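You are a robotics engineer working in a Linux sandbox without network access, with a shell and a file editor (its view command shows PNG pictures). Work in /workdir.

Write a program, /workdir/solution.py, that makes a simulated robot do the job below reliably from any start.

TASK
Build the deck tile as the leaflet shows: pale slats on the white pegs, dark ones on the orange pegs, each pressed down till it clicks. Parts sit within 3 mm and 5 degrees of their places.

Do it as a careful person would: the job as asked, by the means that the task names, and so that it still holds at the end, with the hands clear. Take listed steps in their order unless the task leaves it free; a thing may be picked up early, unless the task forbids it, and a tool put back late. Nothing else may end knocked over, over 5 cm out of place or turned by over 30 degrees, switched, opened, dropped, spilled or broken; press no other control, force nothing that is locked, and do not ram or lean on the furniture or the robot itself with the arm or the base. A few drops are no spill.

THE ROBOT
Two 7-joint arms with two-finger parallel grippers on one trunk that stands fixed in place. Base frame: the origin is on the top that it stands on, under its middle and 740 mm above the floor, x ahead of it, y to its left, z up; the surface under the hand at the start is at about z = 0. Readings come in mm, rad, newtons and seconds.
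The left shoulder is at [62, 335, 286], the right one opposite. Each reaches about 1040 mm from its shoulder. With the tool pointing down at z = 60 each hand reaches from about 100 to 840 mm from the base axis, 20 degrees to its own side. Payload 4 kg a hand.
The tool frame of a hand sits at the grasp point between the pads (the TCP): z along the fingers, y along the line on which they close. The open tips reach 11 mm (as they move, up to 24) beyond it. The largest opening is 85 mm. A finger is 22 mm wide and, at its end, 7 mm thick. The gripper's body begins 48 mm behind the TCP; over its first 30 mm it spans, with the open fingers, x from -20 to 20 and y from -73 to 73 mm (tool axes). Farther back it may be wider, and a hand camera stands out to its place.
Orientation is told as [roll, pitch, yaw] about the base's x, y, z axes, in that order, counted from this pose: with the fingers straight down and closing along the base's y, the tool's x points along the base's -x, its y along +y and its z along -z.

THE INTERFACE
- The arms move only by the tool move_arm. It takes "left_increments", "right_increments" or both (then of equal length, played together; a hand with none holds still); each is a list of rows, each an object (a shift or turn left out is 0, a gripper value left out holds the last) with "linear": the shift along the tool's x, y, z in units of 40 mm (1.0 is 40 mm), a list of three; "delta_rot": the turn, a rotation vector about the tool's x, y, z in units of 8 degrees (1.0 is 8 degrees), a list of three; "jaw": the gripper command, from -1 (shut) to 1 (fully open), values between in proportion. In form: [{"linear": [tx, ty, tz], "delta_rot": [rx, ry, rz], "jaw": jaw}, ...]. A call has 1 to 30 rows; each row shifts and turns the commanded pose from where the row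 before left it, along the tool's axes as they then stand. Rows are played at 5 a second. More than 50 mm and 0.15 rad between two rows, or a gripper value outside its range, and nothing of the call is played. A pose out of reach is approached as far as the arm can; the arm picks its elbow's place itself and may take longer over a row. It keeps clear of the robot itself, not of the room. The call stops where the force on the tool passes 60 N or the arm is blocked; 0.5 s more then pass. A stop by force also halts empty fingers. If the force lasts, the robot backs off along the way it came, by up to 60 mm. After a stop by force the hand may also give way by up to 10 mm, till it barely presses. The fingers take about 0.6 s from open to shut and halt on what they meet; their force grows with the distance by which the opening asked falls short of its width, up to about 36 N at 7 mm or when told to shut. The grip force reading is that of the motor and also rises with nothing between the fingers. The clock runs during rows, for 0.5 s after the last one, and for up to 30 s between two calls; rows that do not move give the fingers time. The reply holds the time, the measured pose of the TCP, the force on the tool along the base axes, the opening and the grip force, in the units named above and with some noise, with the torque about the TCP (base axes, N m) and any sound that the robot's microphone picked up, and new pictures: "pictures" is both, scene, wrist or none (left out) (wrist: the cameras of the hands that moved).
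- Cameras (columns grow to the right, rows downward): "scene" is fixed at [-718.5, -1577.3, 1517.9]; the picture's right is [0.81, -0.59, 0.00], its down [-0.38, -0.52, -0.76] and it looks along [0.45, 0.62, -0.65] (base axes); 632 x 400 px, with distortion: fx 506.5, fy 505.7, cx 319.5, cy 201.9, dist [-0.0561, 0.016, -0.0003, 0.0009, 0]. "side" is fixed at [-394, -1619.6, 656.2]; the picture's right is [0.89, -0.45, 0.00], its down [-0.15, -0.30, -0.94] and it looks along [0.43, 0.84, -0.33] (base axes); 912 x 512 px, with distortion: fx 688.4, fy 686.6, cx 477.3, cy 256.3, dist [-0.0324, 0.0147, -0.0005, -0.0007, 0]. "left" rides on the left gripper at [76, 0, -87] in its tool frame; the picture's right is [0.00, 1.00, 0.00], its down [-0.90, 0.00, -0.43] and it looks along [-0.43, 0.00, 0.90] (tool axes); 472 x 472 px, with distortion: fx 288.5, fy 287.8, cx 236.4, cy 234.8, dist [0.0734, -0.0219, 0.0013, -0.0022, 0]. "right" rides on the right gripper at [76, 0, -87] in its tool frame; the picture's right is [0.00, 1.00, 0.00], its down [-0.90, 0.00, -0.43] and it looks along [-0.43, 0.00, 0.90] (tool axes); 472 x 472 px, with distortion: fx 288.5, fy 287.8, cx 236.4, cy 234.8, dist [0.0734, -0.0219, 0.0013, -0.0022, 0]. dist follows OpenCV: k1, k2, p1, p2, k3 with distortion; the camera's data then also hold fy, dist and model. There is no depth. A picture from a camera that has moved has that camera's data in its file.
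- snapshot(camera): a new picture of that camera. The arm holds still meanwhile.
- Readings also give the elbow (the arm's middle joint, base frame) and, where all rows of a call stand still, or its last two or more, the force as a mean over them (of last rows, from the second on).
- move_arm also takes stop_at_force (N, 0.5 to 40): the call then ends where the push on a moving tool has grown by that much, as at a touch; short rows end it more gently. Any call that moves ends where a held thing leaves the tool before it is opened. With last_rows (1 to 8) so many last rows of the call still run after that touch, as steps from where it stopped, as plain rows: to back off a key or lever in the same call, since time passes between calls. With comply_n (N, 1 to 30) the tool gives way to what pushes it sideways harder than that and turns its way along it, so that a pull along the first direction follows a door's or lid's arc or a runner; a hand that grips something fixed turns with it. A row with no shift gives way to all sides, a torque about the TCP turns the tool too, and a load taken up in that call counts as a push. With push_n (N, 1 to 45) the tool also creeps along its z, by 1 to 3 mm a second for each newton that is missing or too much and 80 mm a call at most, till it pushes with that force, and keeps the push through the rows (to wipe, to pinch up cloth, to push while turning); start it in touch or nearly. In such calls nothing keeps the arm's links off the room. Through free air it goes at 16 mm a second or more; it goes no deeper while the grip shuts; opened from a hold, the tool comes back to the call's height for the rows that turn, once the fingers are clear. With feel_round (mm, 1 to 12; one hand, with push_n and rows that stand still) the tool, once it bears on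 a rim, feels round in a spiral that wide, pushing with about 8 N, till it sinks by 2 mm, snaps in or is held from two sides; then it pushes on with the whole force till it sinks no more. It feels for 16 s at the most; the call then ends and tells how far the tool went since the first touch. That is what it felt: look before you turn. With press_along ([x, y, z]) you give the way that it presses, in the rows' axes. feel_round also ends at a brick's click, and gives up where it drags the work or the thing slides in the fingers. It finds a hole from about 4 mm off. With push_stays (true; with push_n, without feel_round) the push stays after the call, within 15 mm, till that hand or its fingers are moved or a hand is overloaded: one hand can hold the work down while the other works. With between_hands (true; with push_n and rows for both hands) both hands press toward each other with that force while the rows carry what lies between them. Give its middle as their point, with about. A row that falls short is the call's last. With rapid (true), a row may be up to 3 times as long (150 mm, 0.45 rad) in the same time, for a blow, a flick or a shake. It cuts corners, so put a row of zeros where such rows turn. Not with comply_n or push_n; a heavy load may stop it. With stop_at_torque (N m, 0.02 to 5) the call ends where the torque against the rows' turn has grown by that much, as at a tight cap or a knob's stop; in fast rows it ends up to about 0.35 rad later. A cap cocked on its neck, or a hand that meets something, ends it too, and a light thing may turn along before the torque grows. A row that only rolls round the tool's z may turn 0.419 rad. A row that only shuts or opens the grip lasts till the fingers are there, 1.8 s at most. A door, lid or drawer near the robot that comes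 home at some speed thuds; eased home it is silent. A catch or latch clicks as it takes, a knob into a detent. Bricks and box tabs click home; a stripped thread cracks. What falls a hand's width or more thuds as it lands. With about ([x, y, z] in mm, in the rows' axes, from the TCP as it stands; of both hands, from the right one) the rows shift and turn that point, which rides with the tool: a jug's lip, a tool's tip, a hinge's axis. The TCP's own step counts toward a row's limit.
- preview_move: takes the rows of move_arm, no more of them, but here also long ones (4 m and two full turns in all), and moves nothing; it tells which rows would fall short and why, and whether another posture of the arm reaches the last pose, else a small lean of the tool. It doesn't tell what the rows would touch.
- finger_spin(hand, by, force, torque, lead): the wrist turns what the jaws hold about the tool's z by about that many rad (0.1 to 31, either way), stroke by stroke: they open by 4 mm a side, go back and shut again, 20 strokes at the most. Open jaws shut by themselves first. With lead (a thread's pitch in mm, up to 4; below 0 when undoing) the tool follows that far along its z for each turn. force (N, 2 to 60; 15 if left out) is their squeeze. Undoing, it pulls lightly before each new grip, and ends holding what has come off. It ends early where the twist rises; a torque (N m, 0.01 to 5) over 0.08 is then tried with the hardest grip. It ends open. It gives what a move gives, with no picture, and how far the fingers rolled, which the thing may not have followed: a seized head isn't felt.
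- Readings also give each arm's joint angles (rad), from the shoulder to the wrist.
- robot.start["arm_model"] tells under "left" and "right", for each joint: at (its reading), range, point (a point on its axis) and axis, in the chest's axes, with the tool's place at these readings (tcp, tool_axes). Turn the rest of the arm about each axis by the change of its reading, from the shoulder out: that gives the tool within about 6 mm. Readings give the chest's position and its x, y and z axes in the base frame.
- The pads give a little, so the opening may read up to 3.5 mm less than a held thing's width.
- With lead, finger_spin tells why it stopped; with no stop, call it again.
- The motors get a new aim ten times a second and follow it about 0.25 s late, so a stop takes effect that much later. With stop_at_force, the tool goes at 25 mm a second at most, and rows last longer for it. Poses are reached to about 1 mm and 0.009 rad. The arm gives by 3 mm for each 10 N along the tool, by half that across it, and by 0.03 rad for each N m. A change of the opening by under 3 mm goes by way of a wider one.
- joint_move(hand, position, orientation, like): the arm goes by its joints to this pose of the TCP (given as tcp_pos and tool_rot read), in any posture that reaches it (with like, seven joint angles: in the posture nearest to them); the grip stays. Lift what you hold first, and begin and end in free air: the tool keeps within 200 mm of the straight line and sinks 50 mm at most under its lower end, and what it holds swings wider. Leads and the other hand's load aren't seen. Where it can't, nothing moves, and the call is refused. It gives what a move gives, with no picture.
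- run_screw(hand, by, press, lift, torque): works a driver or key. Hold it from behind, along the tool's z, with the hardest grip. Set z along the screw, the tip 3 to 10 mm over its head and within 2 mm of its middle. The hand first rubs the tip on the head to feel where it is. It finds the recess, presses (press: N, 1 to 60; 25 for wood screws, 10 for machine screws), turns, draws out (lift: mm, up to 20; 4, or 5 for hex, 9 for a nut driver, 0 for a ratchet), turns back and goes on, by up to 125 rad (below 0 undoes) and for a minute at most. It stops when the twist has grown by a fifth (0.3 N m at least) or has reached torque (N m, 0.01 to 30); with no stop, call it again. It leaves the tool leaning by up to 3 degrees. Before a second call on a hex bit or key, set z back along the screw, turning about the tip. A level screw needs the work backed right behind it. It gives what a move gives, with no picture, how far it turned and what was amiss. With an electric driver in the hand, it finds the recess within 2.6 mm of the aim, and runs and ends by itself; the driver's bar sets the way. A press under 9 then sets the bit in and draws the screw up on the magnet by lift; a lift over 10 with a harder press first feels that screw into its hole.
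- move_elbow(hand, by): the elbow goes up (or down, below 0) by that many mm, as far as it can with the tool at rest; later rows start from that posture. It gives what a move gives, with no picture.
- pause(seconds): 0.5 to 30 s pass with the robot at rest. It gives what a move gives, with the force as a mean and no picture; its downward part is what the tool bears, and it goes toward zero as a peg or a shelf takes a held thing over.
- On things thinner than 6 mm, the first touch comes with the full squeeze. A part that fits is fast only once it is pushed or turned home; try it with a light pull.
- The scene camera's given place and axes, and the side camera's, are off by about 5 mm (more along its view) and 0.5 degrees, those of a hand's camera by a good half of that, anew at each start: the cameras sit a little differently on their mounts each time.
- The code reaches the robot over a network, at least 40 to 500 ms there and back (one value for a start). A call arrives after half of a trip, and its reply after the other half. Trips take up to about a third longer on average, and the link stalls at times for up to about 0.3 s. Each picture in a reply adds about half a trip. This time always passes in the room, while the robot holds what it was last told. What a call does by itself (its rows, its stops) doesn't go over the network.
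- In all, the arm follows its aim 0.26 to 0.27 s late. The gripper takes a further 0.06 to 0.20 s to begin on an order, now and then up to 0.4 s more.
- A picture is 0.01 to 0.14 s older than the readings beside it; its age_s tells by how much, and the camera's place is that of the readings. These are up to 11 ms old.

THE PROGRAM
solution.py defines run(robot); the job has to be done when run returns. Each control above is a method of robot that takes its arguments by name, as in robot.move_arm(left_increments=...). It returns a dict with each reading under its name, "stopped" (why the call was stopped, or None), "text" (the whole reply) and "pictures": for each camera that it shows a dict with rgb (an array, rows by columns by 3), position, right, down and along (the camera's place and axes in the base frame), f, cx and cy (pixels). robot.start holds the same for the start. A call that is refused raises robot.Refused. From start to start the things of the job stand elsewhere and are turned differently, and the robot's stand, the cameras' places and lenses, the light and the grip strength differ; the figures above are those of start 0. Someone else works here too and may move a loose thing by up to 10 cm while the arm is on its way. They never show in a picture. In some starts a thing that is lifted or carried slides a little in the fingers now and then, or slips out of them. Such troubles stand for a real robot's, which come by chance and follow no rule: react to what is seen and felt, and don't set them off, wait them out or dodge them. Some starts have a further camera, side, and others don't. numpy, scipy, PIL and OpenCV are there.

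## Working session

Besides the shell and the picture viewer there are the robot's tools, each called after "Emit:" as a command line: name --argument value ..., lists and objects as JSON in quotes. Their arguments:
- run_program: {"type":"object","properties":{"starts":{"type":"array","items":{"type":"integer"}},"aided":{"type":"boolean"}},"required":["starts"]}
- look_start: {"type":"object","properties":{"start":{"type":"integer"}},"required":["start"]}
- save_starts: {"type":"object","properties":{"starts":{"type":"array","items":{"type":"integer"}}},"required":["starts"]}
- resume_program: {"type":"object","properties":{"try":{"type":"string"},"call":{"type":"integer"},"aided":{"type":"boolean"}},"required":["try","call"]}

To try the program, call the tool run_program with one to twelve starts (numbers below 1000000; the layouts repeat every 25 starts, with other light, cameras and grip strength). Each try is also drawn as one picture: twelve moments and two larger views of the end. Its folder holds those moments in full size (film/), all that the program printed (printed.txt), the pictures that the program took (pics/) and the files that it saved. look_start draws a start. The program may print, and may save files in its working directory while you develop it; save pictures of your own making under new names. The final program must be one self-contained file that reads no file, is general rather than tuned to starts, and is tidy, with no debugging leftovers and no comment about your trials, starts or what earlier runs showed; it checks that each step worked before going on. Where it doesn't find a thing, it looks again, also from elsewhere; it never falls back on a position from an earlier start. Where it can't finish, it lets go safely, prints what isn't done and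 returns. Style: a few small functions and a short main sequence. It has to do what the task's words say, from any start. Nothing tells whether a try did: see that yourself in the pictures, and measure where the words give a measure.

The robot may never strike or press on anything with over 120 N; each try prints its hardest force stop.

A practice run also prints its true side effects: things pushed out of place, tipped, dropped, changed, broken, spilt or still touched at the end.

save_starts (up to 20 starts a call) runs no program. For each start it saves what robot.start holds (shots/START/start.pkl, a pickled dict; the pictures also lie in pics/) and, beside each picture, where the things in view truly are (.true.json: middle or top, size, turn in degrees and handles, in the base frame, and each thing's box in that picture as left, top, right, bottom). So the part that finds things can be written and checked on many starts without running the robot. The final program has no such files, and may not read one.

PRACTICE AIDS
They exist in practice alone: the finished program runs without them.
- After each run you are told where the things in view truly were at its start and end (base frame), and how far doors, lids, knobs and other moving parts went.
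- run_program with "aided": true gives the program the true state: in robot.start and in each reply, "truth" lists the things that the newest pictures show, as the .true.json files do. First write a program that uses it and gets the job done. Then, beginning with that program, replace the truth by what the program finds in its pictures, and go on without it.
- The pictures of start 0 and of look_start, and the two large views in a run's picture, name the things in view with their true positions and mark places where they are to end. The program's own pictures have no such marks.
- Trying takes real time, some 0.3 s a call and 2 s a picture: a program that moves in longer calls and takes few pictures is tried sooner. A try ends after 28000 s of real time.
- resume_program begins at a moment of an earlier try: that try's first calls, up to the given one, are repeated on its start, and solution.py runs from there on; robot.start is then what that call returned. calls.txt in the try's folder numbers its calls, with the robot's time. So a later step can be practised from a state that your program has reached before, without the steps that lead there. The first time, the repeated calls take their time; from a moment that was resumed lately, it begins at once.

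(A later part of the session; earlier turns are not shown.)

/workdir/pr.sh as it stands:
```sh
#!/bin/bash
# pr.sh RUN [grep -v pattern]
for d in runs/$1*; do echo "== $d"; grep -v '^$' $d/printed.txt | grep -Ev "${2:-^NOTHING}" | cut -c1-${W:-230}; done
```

Emit:
run_program --starts '[8,16,1,2,29,5,6,7,9,10,37,13]' --aided true

```text
start 8: the program ran to its end; ended at 618 s after 337 calls; force stops 0; side effects: none; picture: runs/010_start8/film.png
truly, at the start (base frame, mm): pale tile slat middle [240.0, -36.0, 8.0], turned 86.0 degrees; pale tile slat middle [-29.0, 159.0, 8.0], turned 133.0 degrees; pale tile slat middle [298.0, -201.0, 8.0], turned 118.0 degrees; pale tile slat middle [250.0, 146.0, 8.0], turned 83.0 degrees; pale tile slat middle [164.0, 200.0, 8.0], turned 97.0 degrees; pale tile slat middle [89.0, 132.0, 8.0], turned 85.0 degrees; dark tile slat middle [602.0, -247.0, 8.0], turned -2.0 degrees; dark tile slat middle [717.0, -77.0, 8.0], turned -169.0 degrees; dark tile slat middle [863.0, -159.0, 8.0], turned 118.0 degrees; dark tile slat middle [734.0, 123.0, 8.0], turned -3.0 degrees; dark tile slat middle [858.0, 248.0, 8.0], turned -176.0 degrees; dark tile slat middle [978.0, 26.0, 8.0], turned -79.0 degrees; leaflet middle [485.0, 336.0, 133.0], turned 0.0 degrees; tile grid middle [485.0, 50.0, 9.0], turned 0.0 degrees
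truly, at the end (base frame, mm): pale tile slat middle [411.0, 174.0, 17.0], turned -180.0 degrees; pale tile slat middle [561.0, 25.0, 17.0], turned 180.0 degrees; pale tile slat middle [411.0, 74.0, 17.0], turned -180.0 degrees; pale tile slat middle [411.0, 124.0, 17.0], turned 0.0 degrees; pale tile slat middle [561.0, -25.0, 17.0], turned 0.0 degrees; pale tile slat middle [561.0, -75.0, 17.0], turned 0.0 degrees; dark tile slat middle [561.0, 125.0, 17.0], turned 0.0 degrees; dark tile slat middle [611.0, 125.0, 17.0], turned -180.0 degrees; dark tile slat middle [411.0, -26.0, 17.0], turned -180.0 degrees; dark tile slat middle [511.0, 125.0, 17.0], turned 0.0 degrees; dark tile slat middle [361.0, -26.0, 17.0], turned -180.0 degrees; dark tile slat middle [461.0, -25.0, 17.0], turned 0.0 degrees; leaflet middle [485.0, 336.0, 133.0], turned 0.0 degrees

start 16: the program ran to its end; ended at 550 s after 299 calls; force stops 0; side effects: none; picture: runs/010_start16/film.png
truly, at the start (base frame, mm): pale tile slat middle [377.0, 351.0, 8.0], turned 156.0 degrees; pale tile slat middle [200.0, 117.0, 8.0], turned 152.0 degrees; pale tile slat middle [213.0, 331.0, 8.0], turned 69.0 degrees; pale tile slat middle [370.0, 92.0, 8.0], turned 4.0 degrees; pale tile slat middle [410.0, 170.0, 8.0], turned 3.0 degrees; pale tile slat middle [430.0, 248.0, 8.0], turned 5.0 degrees; dark tile slat middle [193.0, -336.0, 8.0], turned 94.0 degrees; dark tile slat middle [161.0, -476.0, 8.0], turned 76.0 degrees; dark tile slat middle [291.0, -604.0, 8.0], turned 176.0 degrees; dark tile slat middle [389.0, -360.0, 8.0], turned -87.0 degrees; dark tile slat middle [382.0, -453.0, 8.0], turned -98.0 degrees; dark tile slat middle [432.0, -608.0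, 8.0], turned -12.0 degrees; leaflet middle [589.0, -120.0, 133.0], turned -92.0 degrees; tile grid middle [300.0, -135.0, 9.0], turned -90.0 degrees
truly, at the end (base frame, mm): pale tile slat middle [176.0, -211.0, 17.0], turned 90.0 degrees; pale tile slat middle [226.0, -211.0, 17.0], turned 90.0 degrees; pale tile slat middle [276.0, -210.0, 17.0], turned 90.0 degrees; pale tile slat middle [376.0, -60.0, 17.0], turned 90.0 degrees; pale tile slat middle [426.0, -60.0, 17.0], turned 90.0 degrees; pale tile slat middle [326.0, -60.0, 17.0], turned -90.0 degrees; dark tile slat middle [376.0, -160.0, 17.0], turned 90.0 degrees; dark tile slat middle [226.0, -61.0, 17.0], turned 90.0 degrees; dark tile slat middle [225.0, -11.0, 17.0], turned 90.0 degrees; dark tile slat middle [376.0, -210.0, 17.0], turned -90.0 degrees; dark tile slat middle [376.0, -260.0, 17.0], turned -90.0 degrees; dark tile slat middle [226.0, -111.0, 17.0], turned -90.0 degrees

start 1: the program ran to its end; ended at 637 s after 356 calls; force stops 0; side effects: none; picture: runs/010_start1/film.png
truly, at the start (base frame, mm): pale tile slat middle [183.0, 221.0, 8.0], turned 12.0 degrees; pale tile slat middle [194.0, 339.0, 8.0], turned 21.0 degrees; pale tile slat middle [229.0, 495.0, 8.0], turned 137.0 degrees; pale tile slat middle [440.0, 232.0, 8.0], turned 0.0 degrees; pale tile slat middle [488.0, 498.0, 8.0], turned 12.0 degrees; pale tile slat middle [503.0, 326.0, 8.0], turned 32.0 degrees; dark tile slat middle [279.0, -224.0, 8.0], turned -92.0 degrees; dark tile slat middle [270.0, -338.0, 8.0], turned -83.0 degrees; dark tile slat middle [275.0, -452.0, 8.0], turned 70.0 degrees; dark tile slat middle [447.0, -237.0, 8.0], turned -87.0 degrees;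 dark tile slat middle [510.0, -312.0, 8.0], turned 100.0 degrees; dark tile slat middle [567.0, -445.0, 8.0], turned 118.0 degrees; tile grid middle [350.0, 15.0, 9.0], turned -90.0 degrees; leaflet middle [638.0, 31.0, 133.0], turned -89.0 degrees
truly, at the end (base frame, mm): pale tile slat middle [274.0, -61.0, 17.0], turned 90.0 degrees; pale tile slat middle [374.0, 89.0, 17.0], turned 90.0 degrees; pale tile slat middle [224.0, -61.0, 17.0], turned 90.0 degrees; pale tile slat middle [424.0, 89.0, 17.0], turned 90.0 degrees; pale tile slat middle [324.0, -61.0, 17.0], turned 90.0 degrees; pale tile slat middle [474.0, 89.0, 17.0], turned 90.0 degrees; dark tile slat middle [424.0, -111.0, 17.0], turned -90.0 degrees; dark tile slat middle [274.0, 39.0, 17.0], turned -90.0 degrees; dark tile slat middle [274.0, 139.0, 17.0], turned 90.0 degrees; dark tile slat middle [424.0, -61.0, 17.0], turned -90.0 degrees; dark tile slat middle [424.0, -11.0, 17.0], turned 90.0 degrees; dark tile slat middle [274.0, 89.0, 17.0], turned 90.0 degrees

start 2: the program ran to its end; ended at 545 s after 319 calls; force stops 0; side effects: none; picture: runs/010_start2/film.png
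truly, at the start (base frame, mm): pale tile slat middle [332.0, 442.0, 8.0], turned -11.0 degrees; pale tile slat middle [149.0, 507.0, 8.0], turned 9.0 degrees; pale tile slat middle [212.0, 699.0, 8.0], turned 90.0 degrees; pale tile slat middle [585.0, 685.0, 8.0], turned -99.0 degrees; pale tile slat middle [547.0, 568.0, 8.0], turned 1.0 degrees; pale tile slat middle [359.0, 638.0, 8.0], turned -73.0 degrees; dark tile slat middle [153.0, -8.0, 8.0], turned -94.0 degrees; dark tile slat middle [165.0, -97.0, 8.0], turned 89.0 degrees; dark tile slat middle [324.0, -217.0, 8.0], turned -165.0 degrees; dark tile slat middle [405.0, -8.0, 8.0], turned -79.0 degrees; dark tile slat middle [505.0, -87.0, 8.0], turned -90.0 degrees; dark tile slat middle [472.0, -190.0, 8.0], turned 90.0 degrees; tile grid middle [350.0, 215.0, 9.0], turned -90.0 degrees; leaflet middle [634.0, 178.0, 133.0], turned -91.0 degrees
truly, at the end (base frame, mm): pale tile slat middle [425.0, 290.0, 18.0], turned -90.0 degrees; pale tile slat middle [225.0, 140.0, 17.0], turned 90.0 degrees; pale tile slat middle [325.0, 140.0, 17.0], turned 90.0 degrees; pale tile slat middle [275.0, 140.0, 17.0], turned -90.0 degrees; pale tile slat middle [375.0, 290.0, 17.0], turned 90.0 degrees; pale tile slat middle [475.0, 290.0, 17.0], turned -90.0 degrees; dark tile slat middle [275.0, 290.0, 17.0], turned -90.0 degrees; dark tile slat middle [275.0, 240.0, 17.0], turned 90.0 degrees; dark tile slat middle [275.0, 340.0, 17.0], turned -90.0 degrees; dark tile slat middle [425.0, 140.0, 17.0], turned -90.0 degrees; dark tile slat middle [425.0, 90.0, 17.0], turned -90.0 degrees; dark tile slat middle [425.0, 190.0, 17.0], turned 90.0 degrees

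start 29: the program ran to its end; ended at 573 s after 327 calls; force stops 0; side effects: none; picture: runs/010_start29/film.png
truly, at the start (base frame, mm): pale tile slat middle [173.0, 50.0, 8.0], turned 12.0 degrees; pale tile slat middle [211.0, 135.0, 8.0], turned -8.0 degrees; pale tile slat middle [204.0, 268.0, 8.0], turned -39.0 degrees; pale tile slat middle [463.0, 58.0, 8.0], turned -3.0 degrees; pale tile slat middle [396.0, 148.0, 8.0], turned 14.0 degrees; pale tile slat middle [489.0, 314.0, 8.0], turned -23.0 degrees; dark tile slat middle [198.0, -580.0, 8.0], turned -29.0 degrees; dark tile slat middle [190.0, -436.0, 8.0], turned -83.0 degrees; dark tile slat middle [357.0, -631.0, 8.0], turned 174.0 degrees; dark tile slat middle [394.0, -395.0, 8.0], turned -86.0 degrees; dark tile slat middle [430.0, -469.0, 8.0], turned -97.0 degrees; dark tile slat middle [499.0, -665.0, 8.0], turned 60.0 degrees; leaflet middle [641.0, -200.0, 133.0], turned -89.0 degrees; tile grid middle [350.0, -185.0, 9.0], turned -90.0 degrees
truly, at the end (base frame, mm): pale tile slat middle [376.0, -111.0, 17.0], turned 90.0 degrees; pale tile slat middle [276.0, -261.0, 17.0], turned -90.0 degrees; pale tile slat middle [226.0, -261.0, 17.0], turned -90.0 degrees; pale tile slat middle [426.0, -111.0, 17.0], turned -90.0 degrees; pale tile slat middle [476.0, -111.0, 17.0], turned 90.0 degrees; pale tile slat middle [326.0, -261.0, 17.0], turned -90.0 degrees; dark tile slat middle [276.0, -111.0, 17.0], turned -90.0 degrees; dark tile slat middle [276.0, -61.0, 17.0], turned -90.0 degrees; dark tile slat middle [276.0, -161.0, 17.0], turned 90.0 degrees; dark tile slat middle [426.0, -261.0, 17.0], turned -90.0 degrees; dark tile slat middle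 [426.0, -311.0, 17.0], turned -90.0 degrees; dark tile slat middle [426.0, -211.0, 17.0], turned 90.0 degrees

start 5: the program ran to its end; ended at 724 s after 311 calls; force stops 0; side effects: none; picture: runs/010_start5/film.png
truly, at the start (base frame, mm): pale tile slat middle [396.0, 717.0, 8.0], turned 52.0 degrees; pale tile slat middle [320.0, 541.0, 8.0], turned 6.0 degrees; pale tile slat middle [143.0, 677.0, 8.0], turned 137.0 degrees; pale tile slat middle [339.0, 430.0, 8.0], turned -174.0 degrees; pale tile slat middle [537.0, 482.0, 8.0], turned 3.0 degrees; pale tile slat middle [497.0, 593.0, 8.0], turned 10.0 degrees; dark tile slat middle [137.0, 35.0, 8.0], turned -2.0 degrees; dark tile slat middle [117.0, -171.0, 8.0], turned -54.0 degrees; dark tile slat middle [246.0, -284.0, 8.0], turned -81.0 degrees; dark tile slat middle [308.0, -14.0, 8.0], turned -79.0 degrees; dark tile slat middle [504.0, -105.0, 8.0], turned -66.0 degrees; dark tile slat middle [491.0, -247.0, 8.0], turned -36.0 degrees; leaflet middle [639.0, 184.0, 133.0], turned -92.0 degrees; tile grid middle [350.0, 215.0, 9.0], turned -90.0 degrees
truly, at the end (base frame, mm): pale tile slat middle [226.0, 141.0, 17.0], turned 90.0 degrees; pale tile slat middle [376.0, 291.0, 17.0], turned 90.0 degrees; pale tile slat middle [143.0, 677.0, 8.0], turned 137.0 degrees; pale tile slat middle [426.0, 291.0, 17.0], turned -90.0 degrees; pale tile slat middle [476.0, 291.0, 17.0], turned 90.0 degrees; pale tile slat middle [276.0, 141.0, 18.0], turned 90.0 degrees; dark tile slat middle [137.0, 35.0, 8.0], turned -2.0 degrees; dark tile slat middle [117.0, -171.0, 8.0], turned -54.0 degrees; dark tile slat middle [246.0, -284.0, 8.0], turned -81.0 degrees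; dark tile slat middle [308.0, -14.0, 8.0], turned -79.0 degrees; dark tile slat middle [504.0, -105.0, 8.0], turned -66.0 degrees; dark tile slat middle [491.0, -247.0, 8.0], turned -36.0 degrees

start 6: the program ran to its end; ended at 673 s after 342 calls; force stops 0; side effects: none; picture: runs/010_start6/film.png
truly, at the start (base frame, mm): pale tile slat middle [226.0, 232.0, 8.0], turned -1.0 degrees; pale tile slat middle [192.0, 512.0, 8.0], turned 13.0 degrees; pale tile slat middle [246.0, 397.0, 8.0], turned 166.0 degrees; pale tile slat middle [393.0, 235.0, 8.0], turned 7.0 degrees; pale tile slat middle [491.0, 333.0, 8.0], turned 2.0 degrees; pale tile slat middle [448.0, 441.0, 8.0], turned -5.0 degrees; dark tile slat middle [243.0, -202.0, 8.0], turned -97.0 degrees; dark tile slat middle [335.0, -331.0, 8.0], turned -99.0 degrees; dark tile slat middle [233.0, -469.0, 8.0], turned 159.0 degrees; dark tile slat middle [430.0, -201.0, 8.0], turned -110.0 degrees; dark tile slat middle [629.0, -331.0, 8.0], turned -18.0 degrees; dark tile slat middle [428.0, -507.0, 8.0], turned 93.0 degrees; leaflet middle [639.0, -11.0, 133.0], turned -91.0 degrees; tile grid middle [350.0, 15.0, 9.0], turned -90.0 degrees
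truly, at the end (base frame, mm): pale tile slat middle [275.0, -59.0, 17.0], turned -90.0 degrees; pale tile slat middle [325.0, -59.0, 17.0], turned 90.0 degrees; pale tile slat middle [225.0, -59.0, 17.0], turned 90.0 degrees; pale tile slat middle [425.0, 91.0, 17.0], turned 90.0 degrees; pale tile slat middle [475.0, 91.0, 17.0], turned 90.0 degrees; pale tile slat middle [375.0, 91.0, 17.0], turned -90.0 degrees; dark tile slat middle [425.0, -109.0, 17.0], turned -90.0 degrees; dark tile slat middle [425.0, -9.0, 17.0], turned -90.0 degrees; dark tile slat middle [275.0, 141.0, 17.0], turned -90.0 degrees; dark tile slat middle [425.0, -59.0, 18.0], turned -90.0 degrees; dark tile slat middle [275.0, 91.0, 17.0], turned 90.0 degrees; dark tile slat middle [275.0, 41.0, 17.0], turned 90.0 degrees

start 7: the program ran to its end; ended at 579 s after 330 calls; force stops 0; side effects: none; picture: runs/010_start7/film.png
truly, at the start (base frame, mm): pale tile slat middle [242.0, 342.0, 8.0], turned 6.0 degrees; pale tile slat middle [237.0, 465.0, 8.0], turned 8.0 degrees; pale tile slat middle [179.0, 573.0, 8.0], turned 177.0 degrees; pale tile slat middle [440.0, 337.0, 8.0], turned -5.0 degrees; pale tile slat middle [388.0, 624.0, 8.0], turned -141.0 degrees; pale tile slat middle [478.0, 469.0, 8.0], turned 168.0 degrees; dark tile slat middle [270.0, -129.0, 8.0], turned -82.0 degrees; dark tile slat middle [57.0, -186.0, 8.0], turned -72.0 degrees; dark tile slat middle [286.0, -351.0, 8.0], turned 119.0 degrees; dark tile slat middle [437.0, -100.0, 8.0], turned -87.0 degrees; dark tile slat middle [505.0, -191.0, 8.0], turned -92.0 degrees; dark tile slat middle [577.0, -296.0, 8.0], turned -52.0 degrees; tile grid middle [350.0, 115.0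, 9.0], turned -90.0 degrees; leaflet middle [631.0, 100.0, 133.0], turned -89.0 degrees
truly, at the end (base frame, mm): pale tile slat middle [375.0, 191.0, 17.0], turned 90.0 degrees; pale tile slat middle [225.0, 41.0, 17.0], turned 90.0 degrees; pale tile slat middle [275.0, 41.0, 17.0], turned 90.0 degrees; pale tile slat middle [426.0, 191.0, 18.0], turned -90.0 degrees; pale tile slat middle [325.0, 41.0, 17.0], turned -90.0 degrees; pale tile slat middle [475.0, 191.0, 17.0], turned 90.0 degrees; dark tile slat middle [425.0, -9.0, 17.0], turned -90.0 degrees; dark tile slat middle [275.0, 191.0, 17.0], turned -90.0 degrees; dark tile slat middle [275.0, 141.0, 17.0], turned 90.0 degrees; dark tile slat middle [425.0, 41.0, 17.0], turned -90.0 degrees; dark tile slat middle [425.0, 91.0, 17.0], turned -90.0 degrees; dark tile slat middle [275.0, 241.0, 17.0], turned -90.0 degrees

start 9: the program ran to its end; ended at 549 s after 289 calls; force stops 0; side effects: none; picture: runs/010_start9/film.png
truly, at the start (base frame, mm): pale tile slat middle [260.0, 254.0, 8.0], turned -173.0 degrees; pale tile slat middle [212.0, 358.0, 8.0], turned 27.0 degrees; pale tile slat middle [263.0, 531.0, 8.0], turned 83.0 degrees; pale tile slat middle [442.0, 242.0, 8.0], turned -7.0 degrees; pale tile slat middle [432.0, 362.0, 8.0], turned 11.0 degrees; pale tile slat middle [456.0, 448.0, 8.0], turned -172.0 degrees; dark tile slat middle [321.0, -250.0, 8.0], turned -178.0 degrees; dark tile slat middle [183.0, -274.0, 8.0], turned 172.0 degrees; dark tile slat middle [393.0, -457.0, 8.0], turned 15.0 degrees; dark tile slat middle [441.0, -227.0, 8.0], turned -97.0 degrees; dark tile slat middle [445.0, -317.0, 8.0], turned -77.0 degrees; dark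 tile slat middle [509.0, -473.0, 8.0], turned -179.0 degrees; leaflet middle [643.0, 59.0, 133.0], turned -89.0 degrees; tile grid middle [350.0, 15.0, 9.0], turned -90.0 degrees
truly, at the end (base frame, mm): pale tile slat middle [276.0, -61.0, 17.0], turned -90.0 degrees; pale tile slat middle [226.0, -61.0, 17.0], turned 90.0 degrees; pale tile slat middle [326.0, -60.0, 17.0], turned 91.0 degrees; pale tile slat middle [425.0, 90.0, 17.0], turned -90.0 degrees; pale tile slat middle [475.0, 90.0, 17.0], turned 90.0 degrees; pale tile slat middle [375.0, 90.0, 17.0], turned -90.0 degrees; dark tile slat middle [426.0, -110.0, 17.0], turned -90.0 degrees; dark tile slat middle [275.0, 90.0, 18.0], turned 90.0 degrees; dark tile slat middle [275.0, 139.0, 17.0], turned 90.0 degrees; dark tile slat middle [426.0, -60.0, 18.0], turned -90.0 degrees; dark tile slat middle [426.0, -10.0, 17.0], turned -89.0 degrees; dark tile slat middle [275.0, 39.0, 17.0], turned -90.0 degrees

start 10: the program ran to its end; ended at 520 s after 314 calls; force stops 0; side effects: none; picture: runs/010_start10/film.png
truly, at the start (base frame, mm): pale tile slat middle [323.0, 452.0, 8.0], turned 13.0 degrees; pale tile slat middle [151.0, 482.0, 8.0], turned -32.0 degrees; pale tile slat middle [118.0, 647.0, 8.0], turned 100.0 degrees; pale tile slat middle [318.0, 591.0, 8.0], turned 97.0 degrees; pale tile slat middle [443.0, 530.0, 8.0], turned -1.0 degrees; pale tile slat middle [498.0, 680.0, 8.0], turned 45.0 degrees; dark tile slat middle [183.0, 3.0, 8.0], turned 94.0 degrees; dark tile slat middle [121.0, -101.0, 8.0], turned 102.0 degrees; dark tile slat middle [265.0, -180.0, 8.0], turned -89.0 degrees; dark tile slat middle [313.0, -265.0, 8.0],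 turned -85.0 degrees; dark tile slat middle [388.0, -62.0, 8.0], turned -46.0 degrees; dark tile slat middle [502.0, -239.0, 8.0], turned -170.0 degrees; leaflet middle [643.0, 326.0, 133.0], turned -91.0 degrees; tile grid middle [350.0, 215.0, 9.0], turned -90.0 degrees
truly, at the end (base frame, mm): pale tile slat middle [424.0, 291.0, 18.0], turned 90.0 degrees; pale tile slat middle [324.0, 141.0, 17.0], turned -90.0 degrees; pale tile slat middle [224.0, 141.0, 17.0], turned 90.0 degrees; pale tile slat middle [374.0, 291.0, 17.0], turned 90.0 degrees; pale tile slat middle [474.0, 291.0, 17.0], turned -90.0 degrees; pale tile slat middle [274.0, 141.0, 18.0], turned 90.0 degrees; dark tile slat middle [424.0, 91.0, 17.0], turned 90.0 degrees; dark tile slat middle [424.0, 191.0, 17.0], turned 90.0 degrees; dark tile slat middle [274.0, 341.0, 17.0], turned -90.0 degrees; dark tile slat middle [274.0, 291.0, 17.0], turned -90.0 degrees; dark tile slat middle [424.0, 141.0, 17.0], turned -90.0 degrees; dark tile slat middle [274.0, 241.0, 17.0], turned -90.0 degrees

start 37: the program ran to its end; ended at 682 s after 311 calls; force stops 0; side effects: none; picture: runs/010_start37/film.png
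truly, at the start (base frame, mm): pale tile slat middle [191.0, 33.0, 8.0], turned 178.0 degrees; pale tile slat middle [162.0, 132.0, 8.0], turned 23.0 degrees; pale tile slat middle [207.0, 326.0, 8.0], turned 90.0 degrees; pale tile slat middle [361.0, 55.0, 8.0], turned 17.0 degrees; pale tile slat middle [538.0, 154.0, 8.0], turned 15.0 degrees; pale tile slat middle [416.0, 327.0, 8.0], turned 176.0 degrees; dark tile slat middle [193.0, -430.0, 8.0], turned -109.0 degrees; dark tile slat middle [219.0, -532.0, 8.0], turned 75.0 degrees; dark tile slat middle [311.0, -688.0, 8.0], turned -18.0 degrees; dark tile slat middle [368.0, -406.0, 8.0], turned -83.0 degrees; dark tile slat middle [491.0, -517.0, 8.0], turned 74.0 degrees; dark tile slat middle [426.0, -654.0, 8.0], turned -20.0 degrees; leaflet middle [645.0, -189.0, 133.0], turned -91.0 degrees; tile grid middle [350.0, -185.0, 9.0], turned -90.0 degrees
truly, at the end (base frame, mm): pale tile slat middle [376.0, -110.0, 17.0], turned 90.0 degrees; pale tile slat middle [326.0, -260.0, 17.0], turned 90.0 degrees; pale tile slat middle [226.0, -260.0, 17.0], turned 90.0 degrees; pale tile slat middle [426.0, -110.0, 17.0], turned 90.0 degrees; pale tile slat middle [476.0, -110.0, 17.0], turned 90.0 degrees; pale tile slat middle [276.0, -260.0, 17.0], turned 90.0 degrees; dark tile slat middle [276.0, -160.0, 17.0], turned -90.0 degrees; dark tile slat middle [276.0, -60.0, 17.0], turned 90.0 degrees; dark tile slat middle [276.0, -110.0, 17.0], turned -90.0 degrees; dark tile slat middle [426.0, -260.0, 17.0], turned -90.0 degrees; dark tile slat middle [426.0, -310.0, 17.0], turned 90.0 degrees; dark tile slat middle [426.0, -210.0, 17.0], turned -90.0 degrees

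start 13: the program ran to its end; ended at 507 s after 291 calls; force stops 0; side effects: none; picture: runs/010_start13/film.png
truly, at the start (base frame, mm): pale tile slat middle [254.0, 141.0, 8.0], turned 167.0 degrees; pale tile slat middle [257.0, 249.0, 8.0], turned -1.0 degrees; pale tile slat middle [413.0, 396.0, 8.0], turned -72.0 degrees; pale tile slat middle [424.0, 140.0, 8.0], turned 2.0 degrees; pale tile slat middle [486.0, 212.0, 8.0], turned -3.0 degrees; pale tile slat middle [571.0, 340.0, 8.0], turned 91.0 degrees; dark tile slat middle [457.0, -604.0, 8.0], turned 42.0 degrees; dark tile slat middle [176.0, -411.0, 8.0], turned -87.0 degrees; dark tile slat middle [127.0, -567.0, 8.0], turned -45.0 degrees; dark tile slat middle [230.0, -319.0, 8.0], turned 85.0 degrees; dark tile slat middle [443.0, -305.0, 8.0], turned -85.0 degrees; dark tile slat middle [541.0, -446.0, 8.0], turned 159.0 degrees; tile grid middle [350.0, -85.0, 9.0], turned -90.0 degrees; leaflet middle [639.0, -65.0, 133.0], turned -90.0 degrees
truly, at the end (base frame, mm): pale tile slat middle [376.0, -10.0, 17.0], turned 90.0 degrees; pale tile slat middle [276.0, -160.0, 17.0], turned -90.0 degrees; pale tile slat middle [326.0, -160.0, 17.0], turned -90.0 degrees; pale tile slat middle [426.0, -10.0, 18.0], turned 90.0 degrees; pale tile slat middle [476.0, -10.0, 17.0], turned -90.0 degrees; pale tile slat middle [226.0, -160.0, 17.0], turned 90.0 degrees; dark tile slat middle [276.0, -10.0, 17.0], turned 90.0 degrees; dark tile slat middle [276.0, -60.0, 17.0], turned -90.0 degrees; dark tile slat middle [276.0, 40.0, 17.0], turned -90.0 degrees; dark tile slat middle [426.0, -160.0, 17.0], turned 90.0 degrees; dark tile slat middle [426.0, -210.0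, 17.0], turned -90.0 degrees; dark tile slat middle [426.0, -110.0, 17.0], turned 90.0 degrees
```

```bash
cd /workdir; cat > brief.sh <<'EOF'
#!/bin/bash
./pr.sh $1 'notice|in hand|adjust|at grip|laid|pressed 0 -?0\.[0-4]0 True|seat \(|elbow|held thing left'
EOF
chmod +x brief.sh; ./brief.sh 010
```

```text
== runs/010_start1
#65 134s pressed 0 2.20 False 
#69 141s pressed -40 0.40 False 
#73 148s pressed 40 -0.30 False 
#77 155s pressed 0 -2.20 False 
#78 156s SETBACK [473.4 91.4 70.6|0.1 -0.1 270.1] 44.00 None 
Slat 2: the slat did not click home.
#169 318s slide left [228.5 494.8 16.1|0.0 0.0 136.9] [226.1 492.4 42.3|0.0 -17.2 224.4] [286.1 492.4 42.3|0.0 -17.2 224.4] 
#229 420s SETBACK [442.0 -184.6 132.7|3.5 -4.4 177.4] 60.20 None 
Slat 7: the slat is no longer where it was.
Done: all 12 slats are clicked home.
cpu 28
== runs/010_start10
#49 97s SETBACK [423.3 530.5 94.7|-0.0 -0.7 179.8] 60.60 None 
Slat 2: the slat is no longer where it was.
#82 148s HEARD pop 
#110 196s slide left [150.9 482.1 16.6|-0.1 0.1 148.6] [149.1 479.2 42.7|0.0 -17.2 239.2] [274.7 512.8 42.7|0.0 -17.2 239.2] 
Slat 5: the slat is no longer under the fingertips.
#120 210s slide left [95.0 547.3 16.2|-0.0 0.0 147.0] [94.4 544.0 42.4|0.0 -17.2 260.9] [124.4 595.9 42.4|0.0 -17.2 260.9] 
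#133 230s SETBACK [125.5 594.1 36.3|0.1 -0.2 330.5] 60.40 None 
Slat 5: the slat is not between the fingers.
#168 287s HEARD pop 
Done: all 12 slats are clicked home.
cpu 20
== runs/010_start13
#79 151s HEARD pop 
#259 453s slide right [176.5 -411.2 16.0|-0.1 -0.1 2.7] [179.1 -413.0 42.3|0.0 -31.5 145.1] [224.1 -335.1 42.3|0.0 -31.5 145.1] 
Done: all 12 slats are clicked home.
cpu 16
== runs/010_start16
#223 410s slide right [161.3 -476.3 16.1|0.1 0.1 165.6] [159.4 -473.5 42.2|0.0 -17.2 124.7] [339.4 -473.5 42.2|0.0 -17.2 124.7] 
Done: all 12 slats are clicked home.
cpu 18
== runs/010_start2
#56 110s HEARD pop 
#76 142s HEARD pop 
#105 190s slide left [148.3 506.8 16.1|-0.0 -0.0 9.0] [146.8 503.7 42.3|0.0 -17.2 243.4] [224.7 548.7 42.3|0.0 -17.2 243.4] 
#148 260s SETBACK [325.7 140.6 62.8|-0.1 0.0 269.8] 43.90 None 
Slat 6: the left arm did not get through: out of reach.
#171 311s SETBACK [214.5 687.7 36.9|-0.3 -0.1 270.6] 59.90 None 
Slat 6: the slat is not between the fingers.
Done: all 12 slats are clicked home.
cpu 23
== runs/010_start29
#58 116s SETBACK [450.1 -34.6 75.6|0.0 0.3 67.3] 0.00 None 
Slat 2: the slat slipped out of the fingers.
#120 218s slide right [204.3 267.7 16.9|0.1 -0.1 141.3] [204.3 267.7 40.9|0.0 0.0 256.4] [334.3 267.7 40.9|0.0 0.0 256.4] 
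#160 297s SETBACK [393.7 -14.9 73.9|0.0 -0.5 118.5] 0.30 None 
Slat 6: the slat slipped out of the fingers.
#250 443s SETBACK [328.0 -444.6 75.1|0.1 -0.3 234.1] 0.00 None 
Slat 10: the slat slipped out of the fingers.
#273 482s slide right [190.7 -436.2 15.9|0.0 -0.2 7.2] [188.0 -434.1 42.0|0.0 -17.2 140.8] [318.0 -434.1 42.0|0.0 -17.2 140.8] 
Done: all 12 slats are clicked home.
cpu 21
== runs/010_start37
#54 127s SETBACK [537.9 155.5 35.7|0.1 -0.3 14.8] 60.20 None 
Slat 2: the slat is not between the fingers.
#120 267s slide right [207.5 325.9 16.9|-0.0 -0.2 90.3] [208.3 329.2 43.1|0.0 17.2 257.3] [338.3 329.2 43.1|0.0 17.2 257.3] 
#277 608s slide right [193.1 -430.6 16.3|-0.1 0.2 160.6] [190.4 -428.5 42.5|0.0 -17.2 142.9] [320.4 -428.5 42.5|0.0 -17.2 142.9] 
#288 632s SETBACK [376.0 -269.2 119.9|-0.3 4.3 90.3] 60.20 None 
Slat 12: the slat is no longer where it was.
Done: all 12 slats are clicked home.
cpu 25
== runs/010_start5
#116 231s HEARD pop 
Slat 6: no loose pale slat is to be seen.
#166 342s SETBACK [412.2 356.7 120.1|1.2 -1.2 178.7] 60.50 None 
Slat 6: the slat is no longer where it was.
#183 388s SETBACK [216.3 141.8 119.1|-4.6 -6.2 92.6] 60.60 None 
Slat 6: the slat is no longer where it was.
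#199 433s SETBACK [215.0 129.0 119.3|-4.6 -7.0 93.2] 60.30 None 
Slat 6: the slat is no longer where it was.
#210 463s SETBACK [144.4 676.3 95.3|-0.1 -0.2 137.1] 60.40 None 
Slat 6: the slat is no longer where it was.
#224 493s SETBACK [279.7 144.2 124.2|-0.2 7.0 268.5] 60.20 None 
Slat 6: the slat is no longer where it was.
#240 539s SETBACK [213.1 152.4 123.1|-4.4 -7.0 93.0] 60.40 None 
Slat 6: the slat is no longer where it was.
#256 582s SETBACK [213.9 140.7 121.0|-4.9 -7.1 93.2] 60.30 None 
Slat 6: the slat is no longer where it was.
#269 616s SETBACK [421.6 286.8 118.1|-0.3 3.6 89.2] 60.00 None 
Slat 6: the slat is no longer where it was.
#282 648s SETBACK [423.4 276.4 117.2|-0.4 3.2 88.9] 60.50 None 
Slat 6: the slat is no longer where it was.
#293 680s SETBACK [143.1 676.5 96.9|-0.2 0.1 317.3] 60.50 None 
Slat 6: the slat is no longer where it was.
#308 716s SETBACK [279.5 144.1 125.8|0.1 -7.2 88.3] 60.50 None 
Slat 6: the slat is no longer where it was.
Not done: slat 6 could not be fitted; 7 of the 12 slats are not fitted.
cpu 127
== runs/010_start6
#27 71s SETBACK [371.0 232.7 95.1|0.2 0.9 186.5] 60.40 None 
Slat 1: the slat is no longer where it was.
#132 276s SETBACK [216.9 516.5 97.2|-0.2 0.0 193.2] 60.30 None 
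Slat 5: the left arm did not get through: out of reach.
#138 287s slide right [245.2 397.1 16.7|0.0 -0.1 165.9] [246.0 400.5 42.9|0.0 17.2 255.7] [216.0 348.5 42.9|0.0 17.2 255.7] 
#173 360s slide left [191.2 511.8 16.7|0.1 0.1 13.1] [189.2 509.0 42.9|0.0 -17.2 234.2] [279.2 509.0 42.9|0.0 -17.2 234.2] 
#230 461s HEARD pop 
#284 561s slide right [232.3 -469.0 16.2|0.0 0.1 68.9] [229.7 -466.8 42.4|0.0 -17.2 141.1] [319.7 -466.8 42.4|0.0 -17.2 141.1] 
#295 582s SETBACK [412.3 -505.7 96.7|-0.0 0.1 183.1] 60.00 None 
Slat 11: the slat is no longer where it was.
Done: all 12 slats are clicked home.
cpu 25
== runs/010_start7
#80 156s HEARD pop 
#126 238s pressed 0 5.90 False 
#130 243s pressed -40 8.60 False 
#134 249s pressed 40 3.20 False 
#138 255s pressed 0 5.70 False 
#139 256s SETBACK [223.8 41.0 71.1|0.1 0.1 269.9] 0.00 None 
Slat 5: the slat did not click home.
#148 274s SETBACK [217.7 42.2 50.7|-0.7 3.7 87.9] 23.70 None 
Slat 5: the fingers did not get hold of the slat.
#247 431s SETBACK [57.0 -186.9 32.2|-0.1 -0.1 197.9] 59.90 None 
Slat 10: the slat is not between the fingers.
#252 438s slide left [65.5 -249.1 15.8|-0.0 0.0 9.5] [65.4 -239.5 40.4|0.0 45.8 90.5] [152.3 -216.3 40.4|0.0 45.8 90.5] 
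Done: all 12 slats are clicked home.
cpu 21
== runs/010_start8
#34 79s SETBACK [327.7 134.8 76.8|0.1 0.0 129.8] 0.00 None 
Slat 1: the slat slipped out of the fingers.
#146 279s SETBACK [-28.3 160.3 76.2|-0.1 -0.0 132.9] 0.00 None 
Slat 6: the slat slipped out of the fingers.
#194 361s SETBACK [718.6 -77.5 36.7|0.0 0.0 281.8] 60.20 None 
Slat 8: the slat is not between the fingers.
#239 436s slide right [863.5 -159.8 15.4|0.1 0.0 27.7] [860.4 -160.5 41.6|0.0 31.5 192.0] [734.9 -194.1 41.6|0.0 31.5 192.0] 
#275 500s slide left [858.4 248.5 15.6|0.0 0.1 93.7] [855.2 248.8 41.8|0.0 31.5 174.2] [742.6 183.8 41.8|0.0 31.5 174.2] 
#304 552s slide left [979.0 24.5 15.1|-0.0 0.2 11.4] [965.5 29.0 37.4|0.0 57.3 161.6] [753.3 -183.1 37.4|0.0 57.3 161.6] 
Done: all 12 slats are clicked home.
cpu 24
== runs/010_start9
#121 247s HEARD pop 
#185 361s HEARD pop 
#259 496s HEARD pop 
Done: all 12 slats are clicked home.
cpu 14
```

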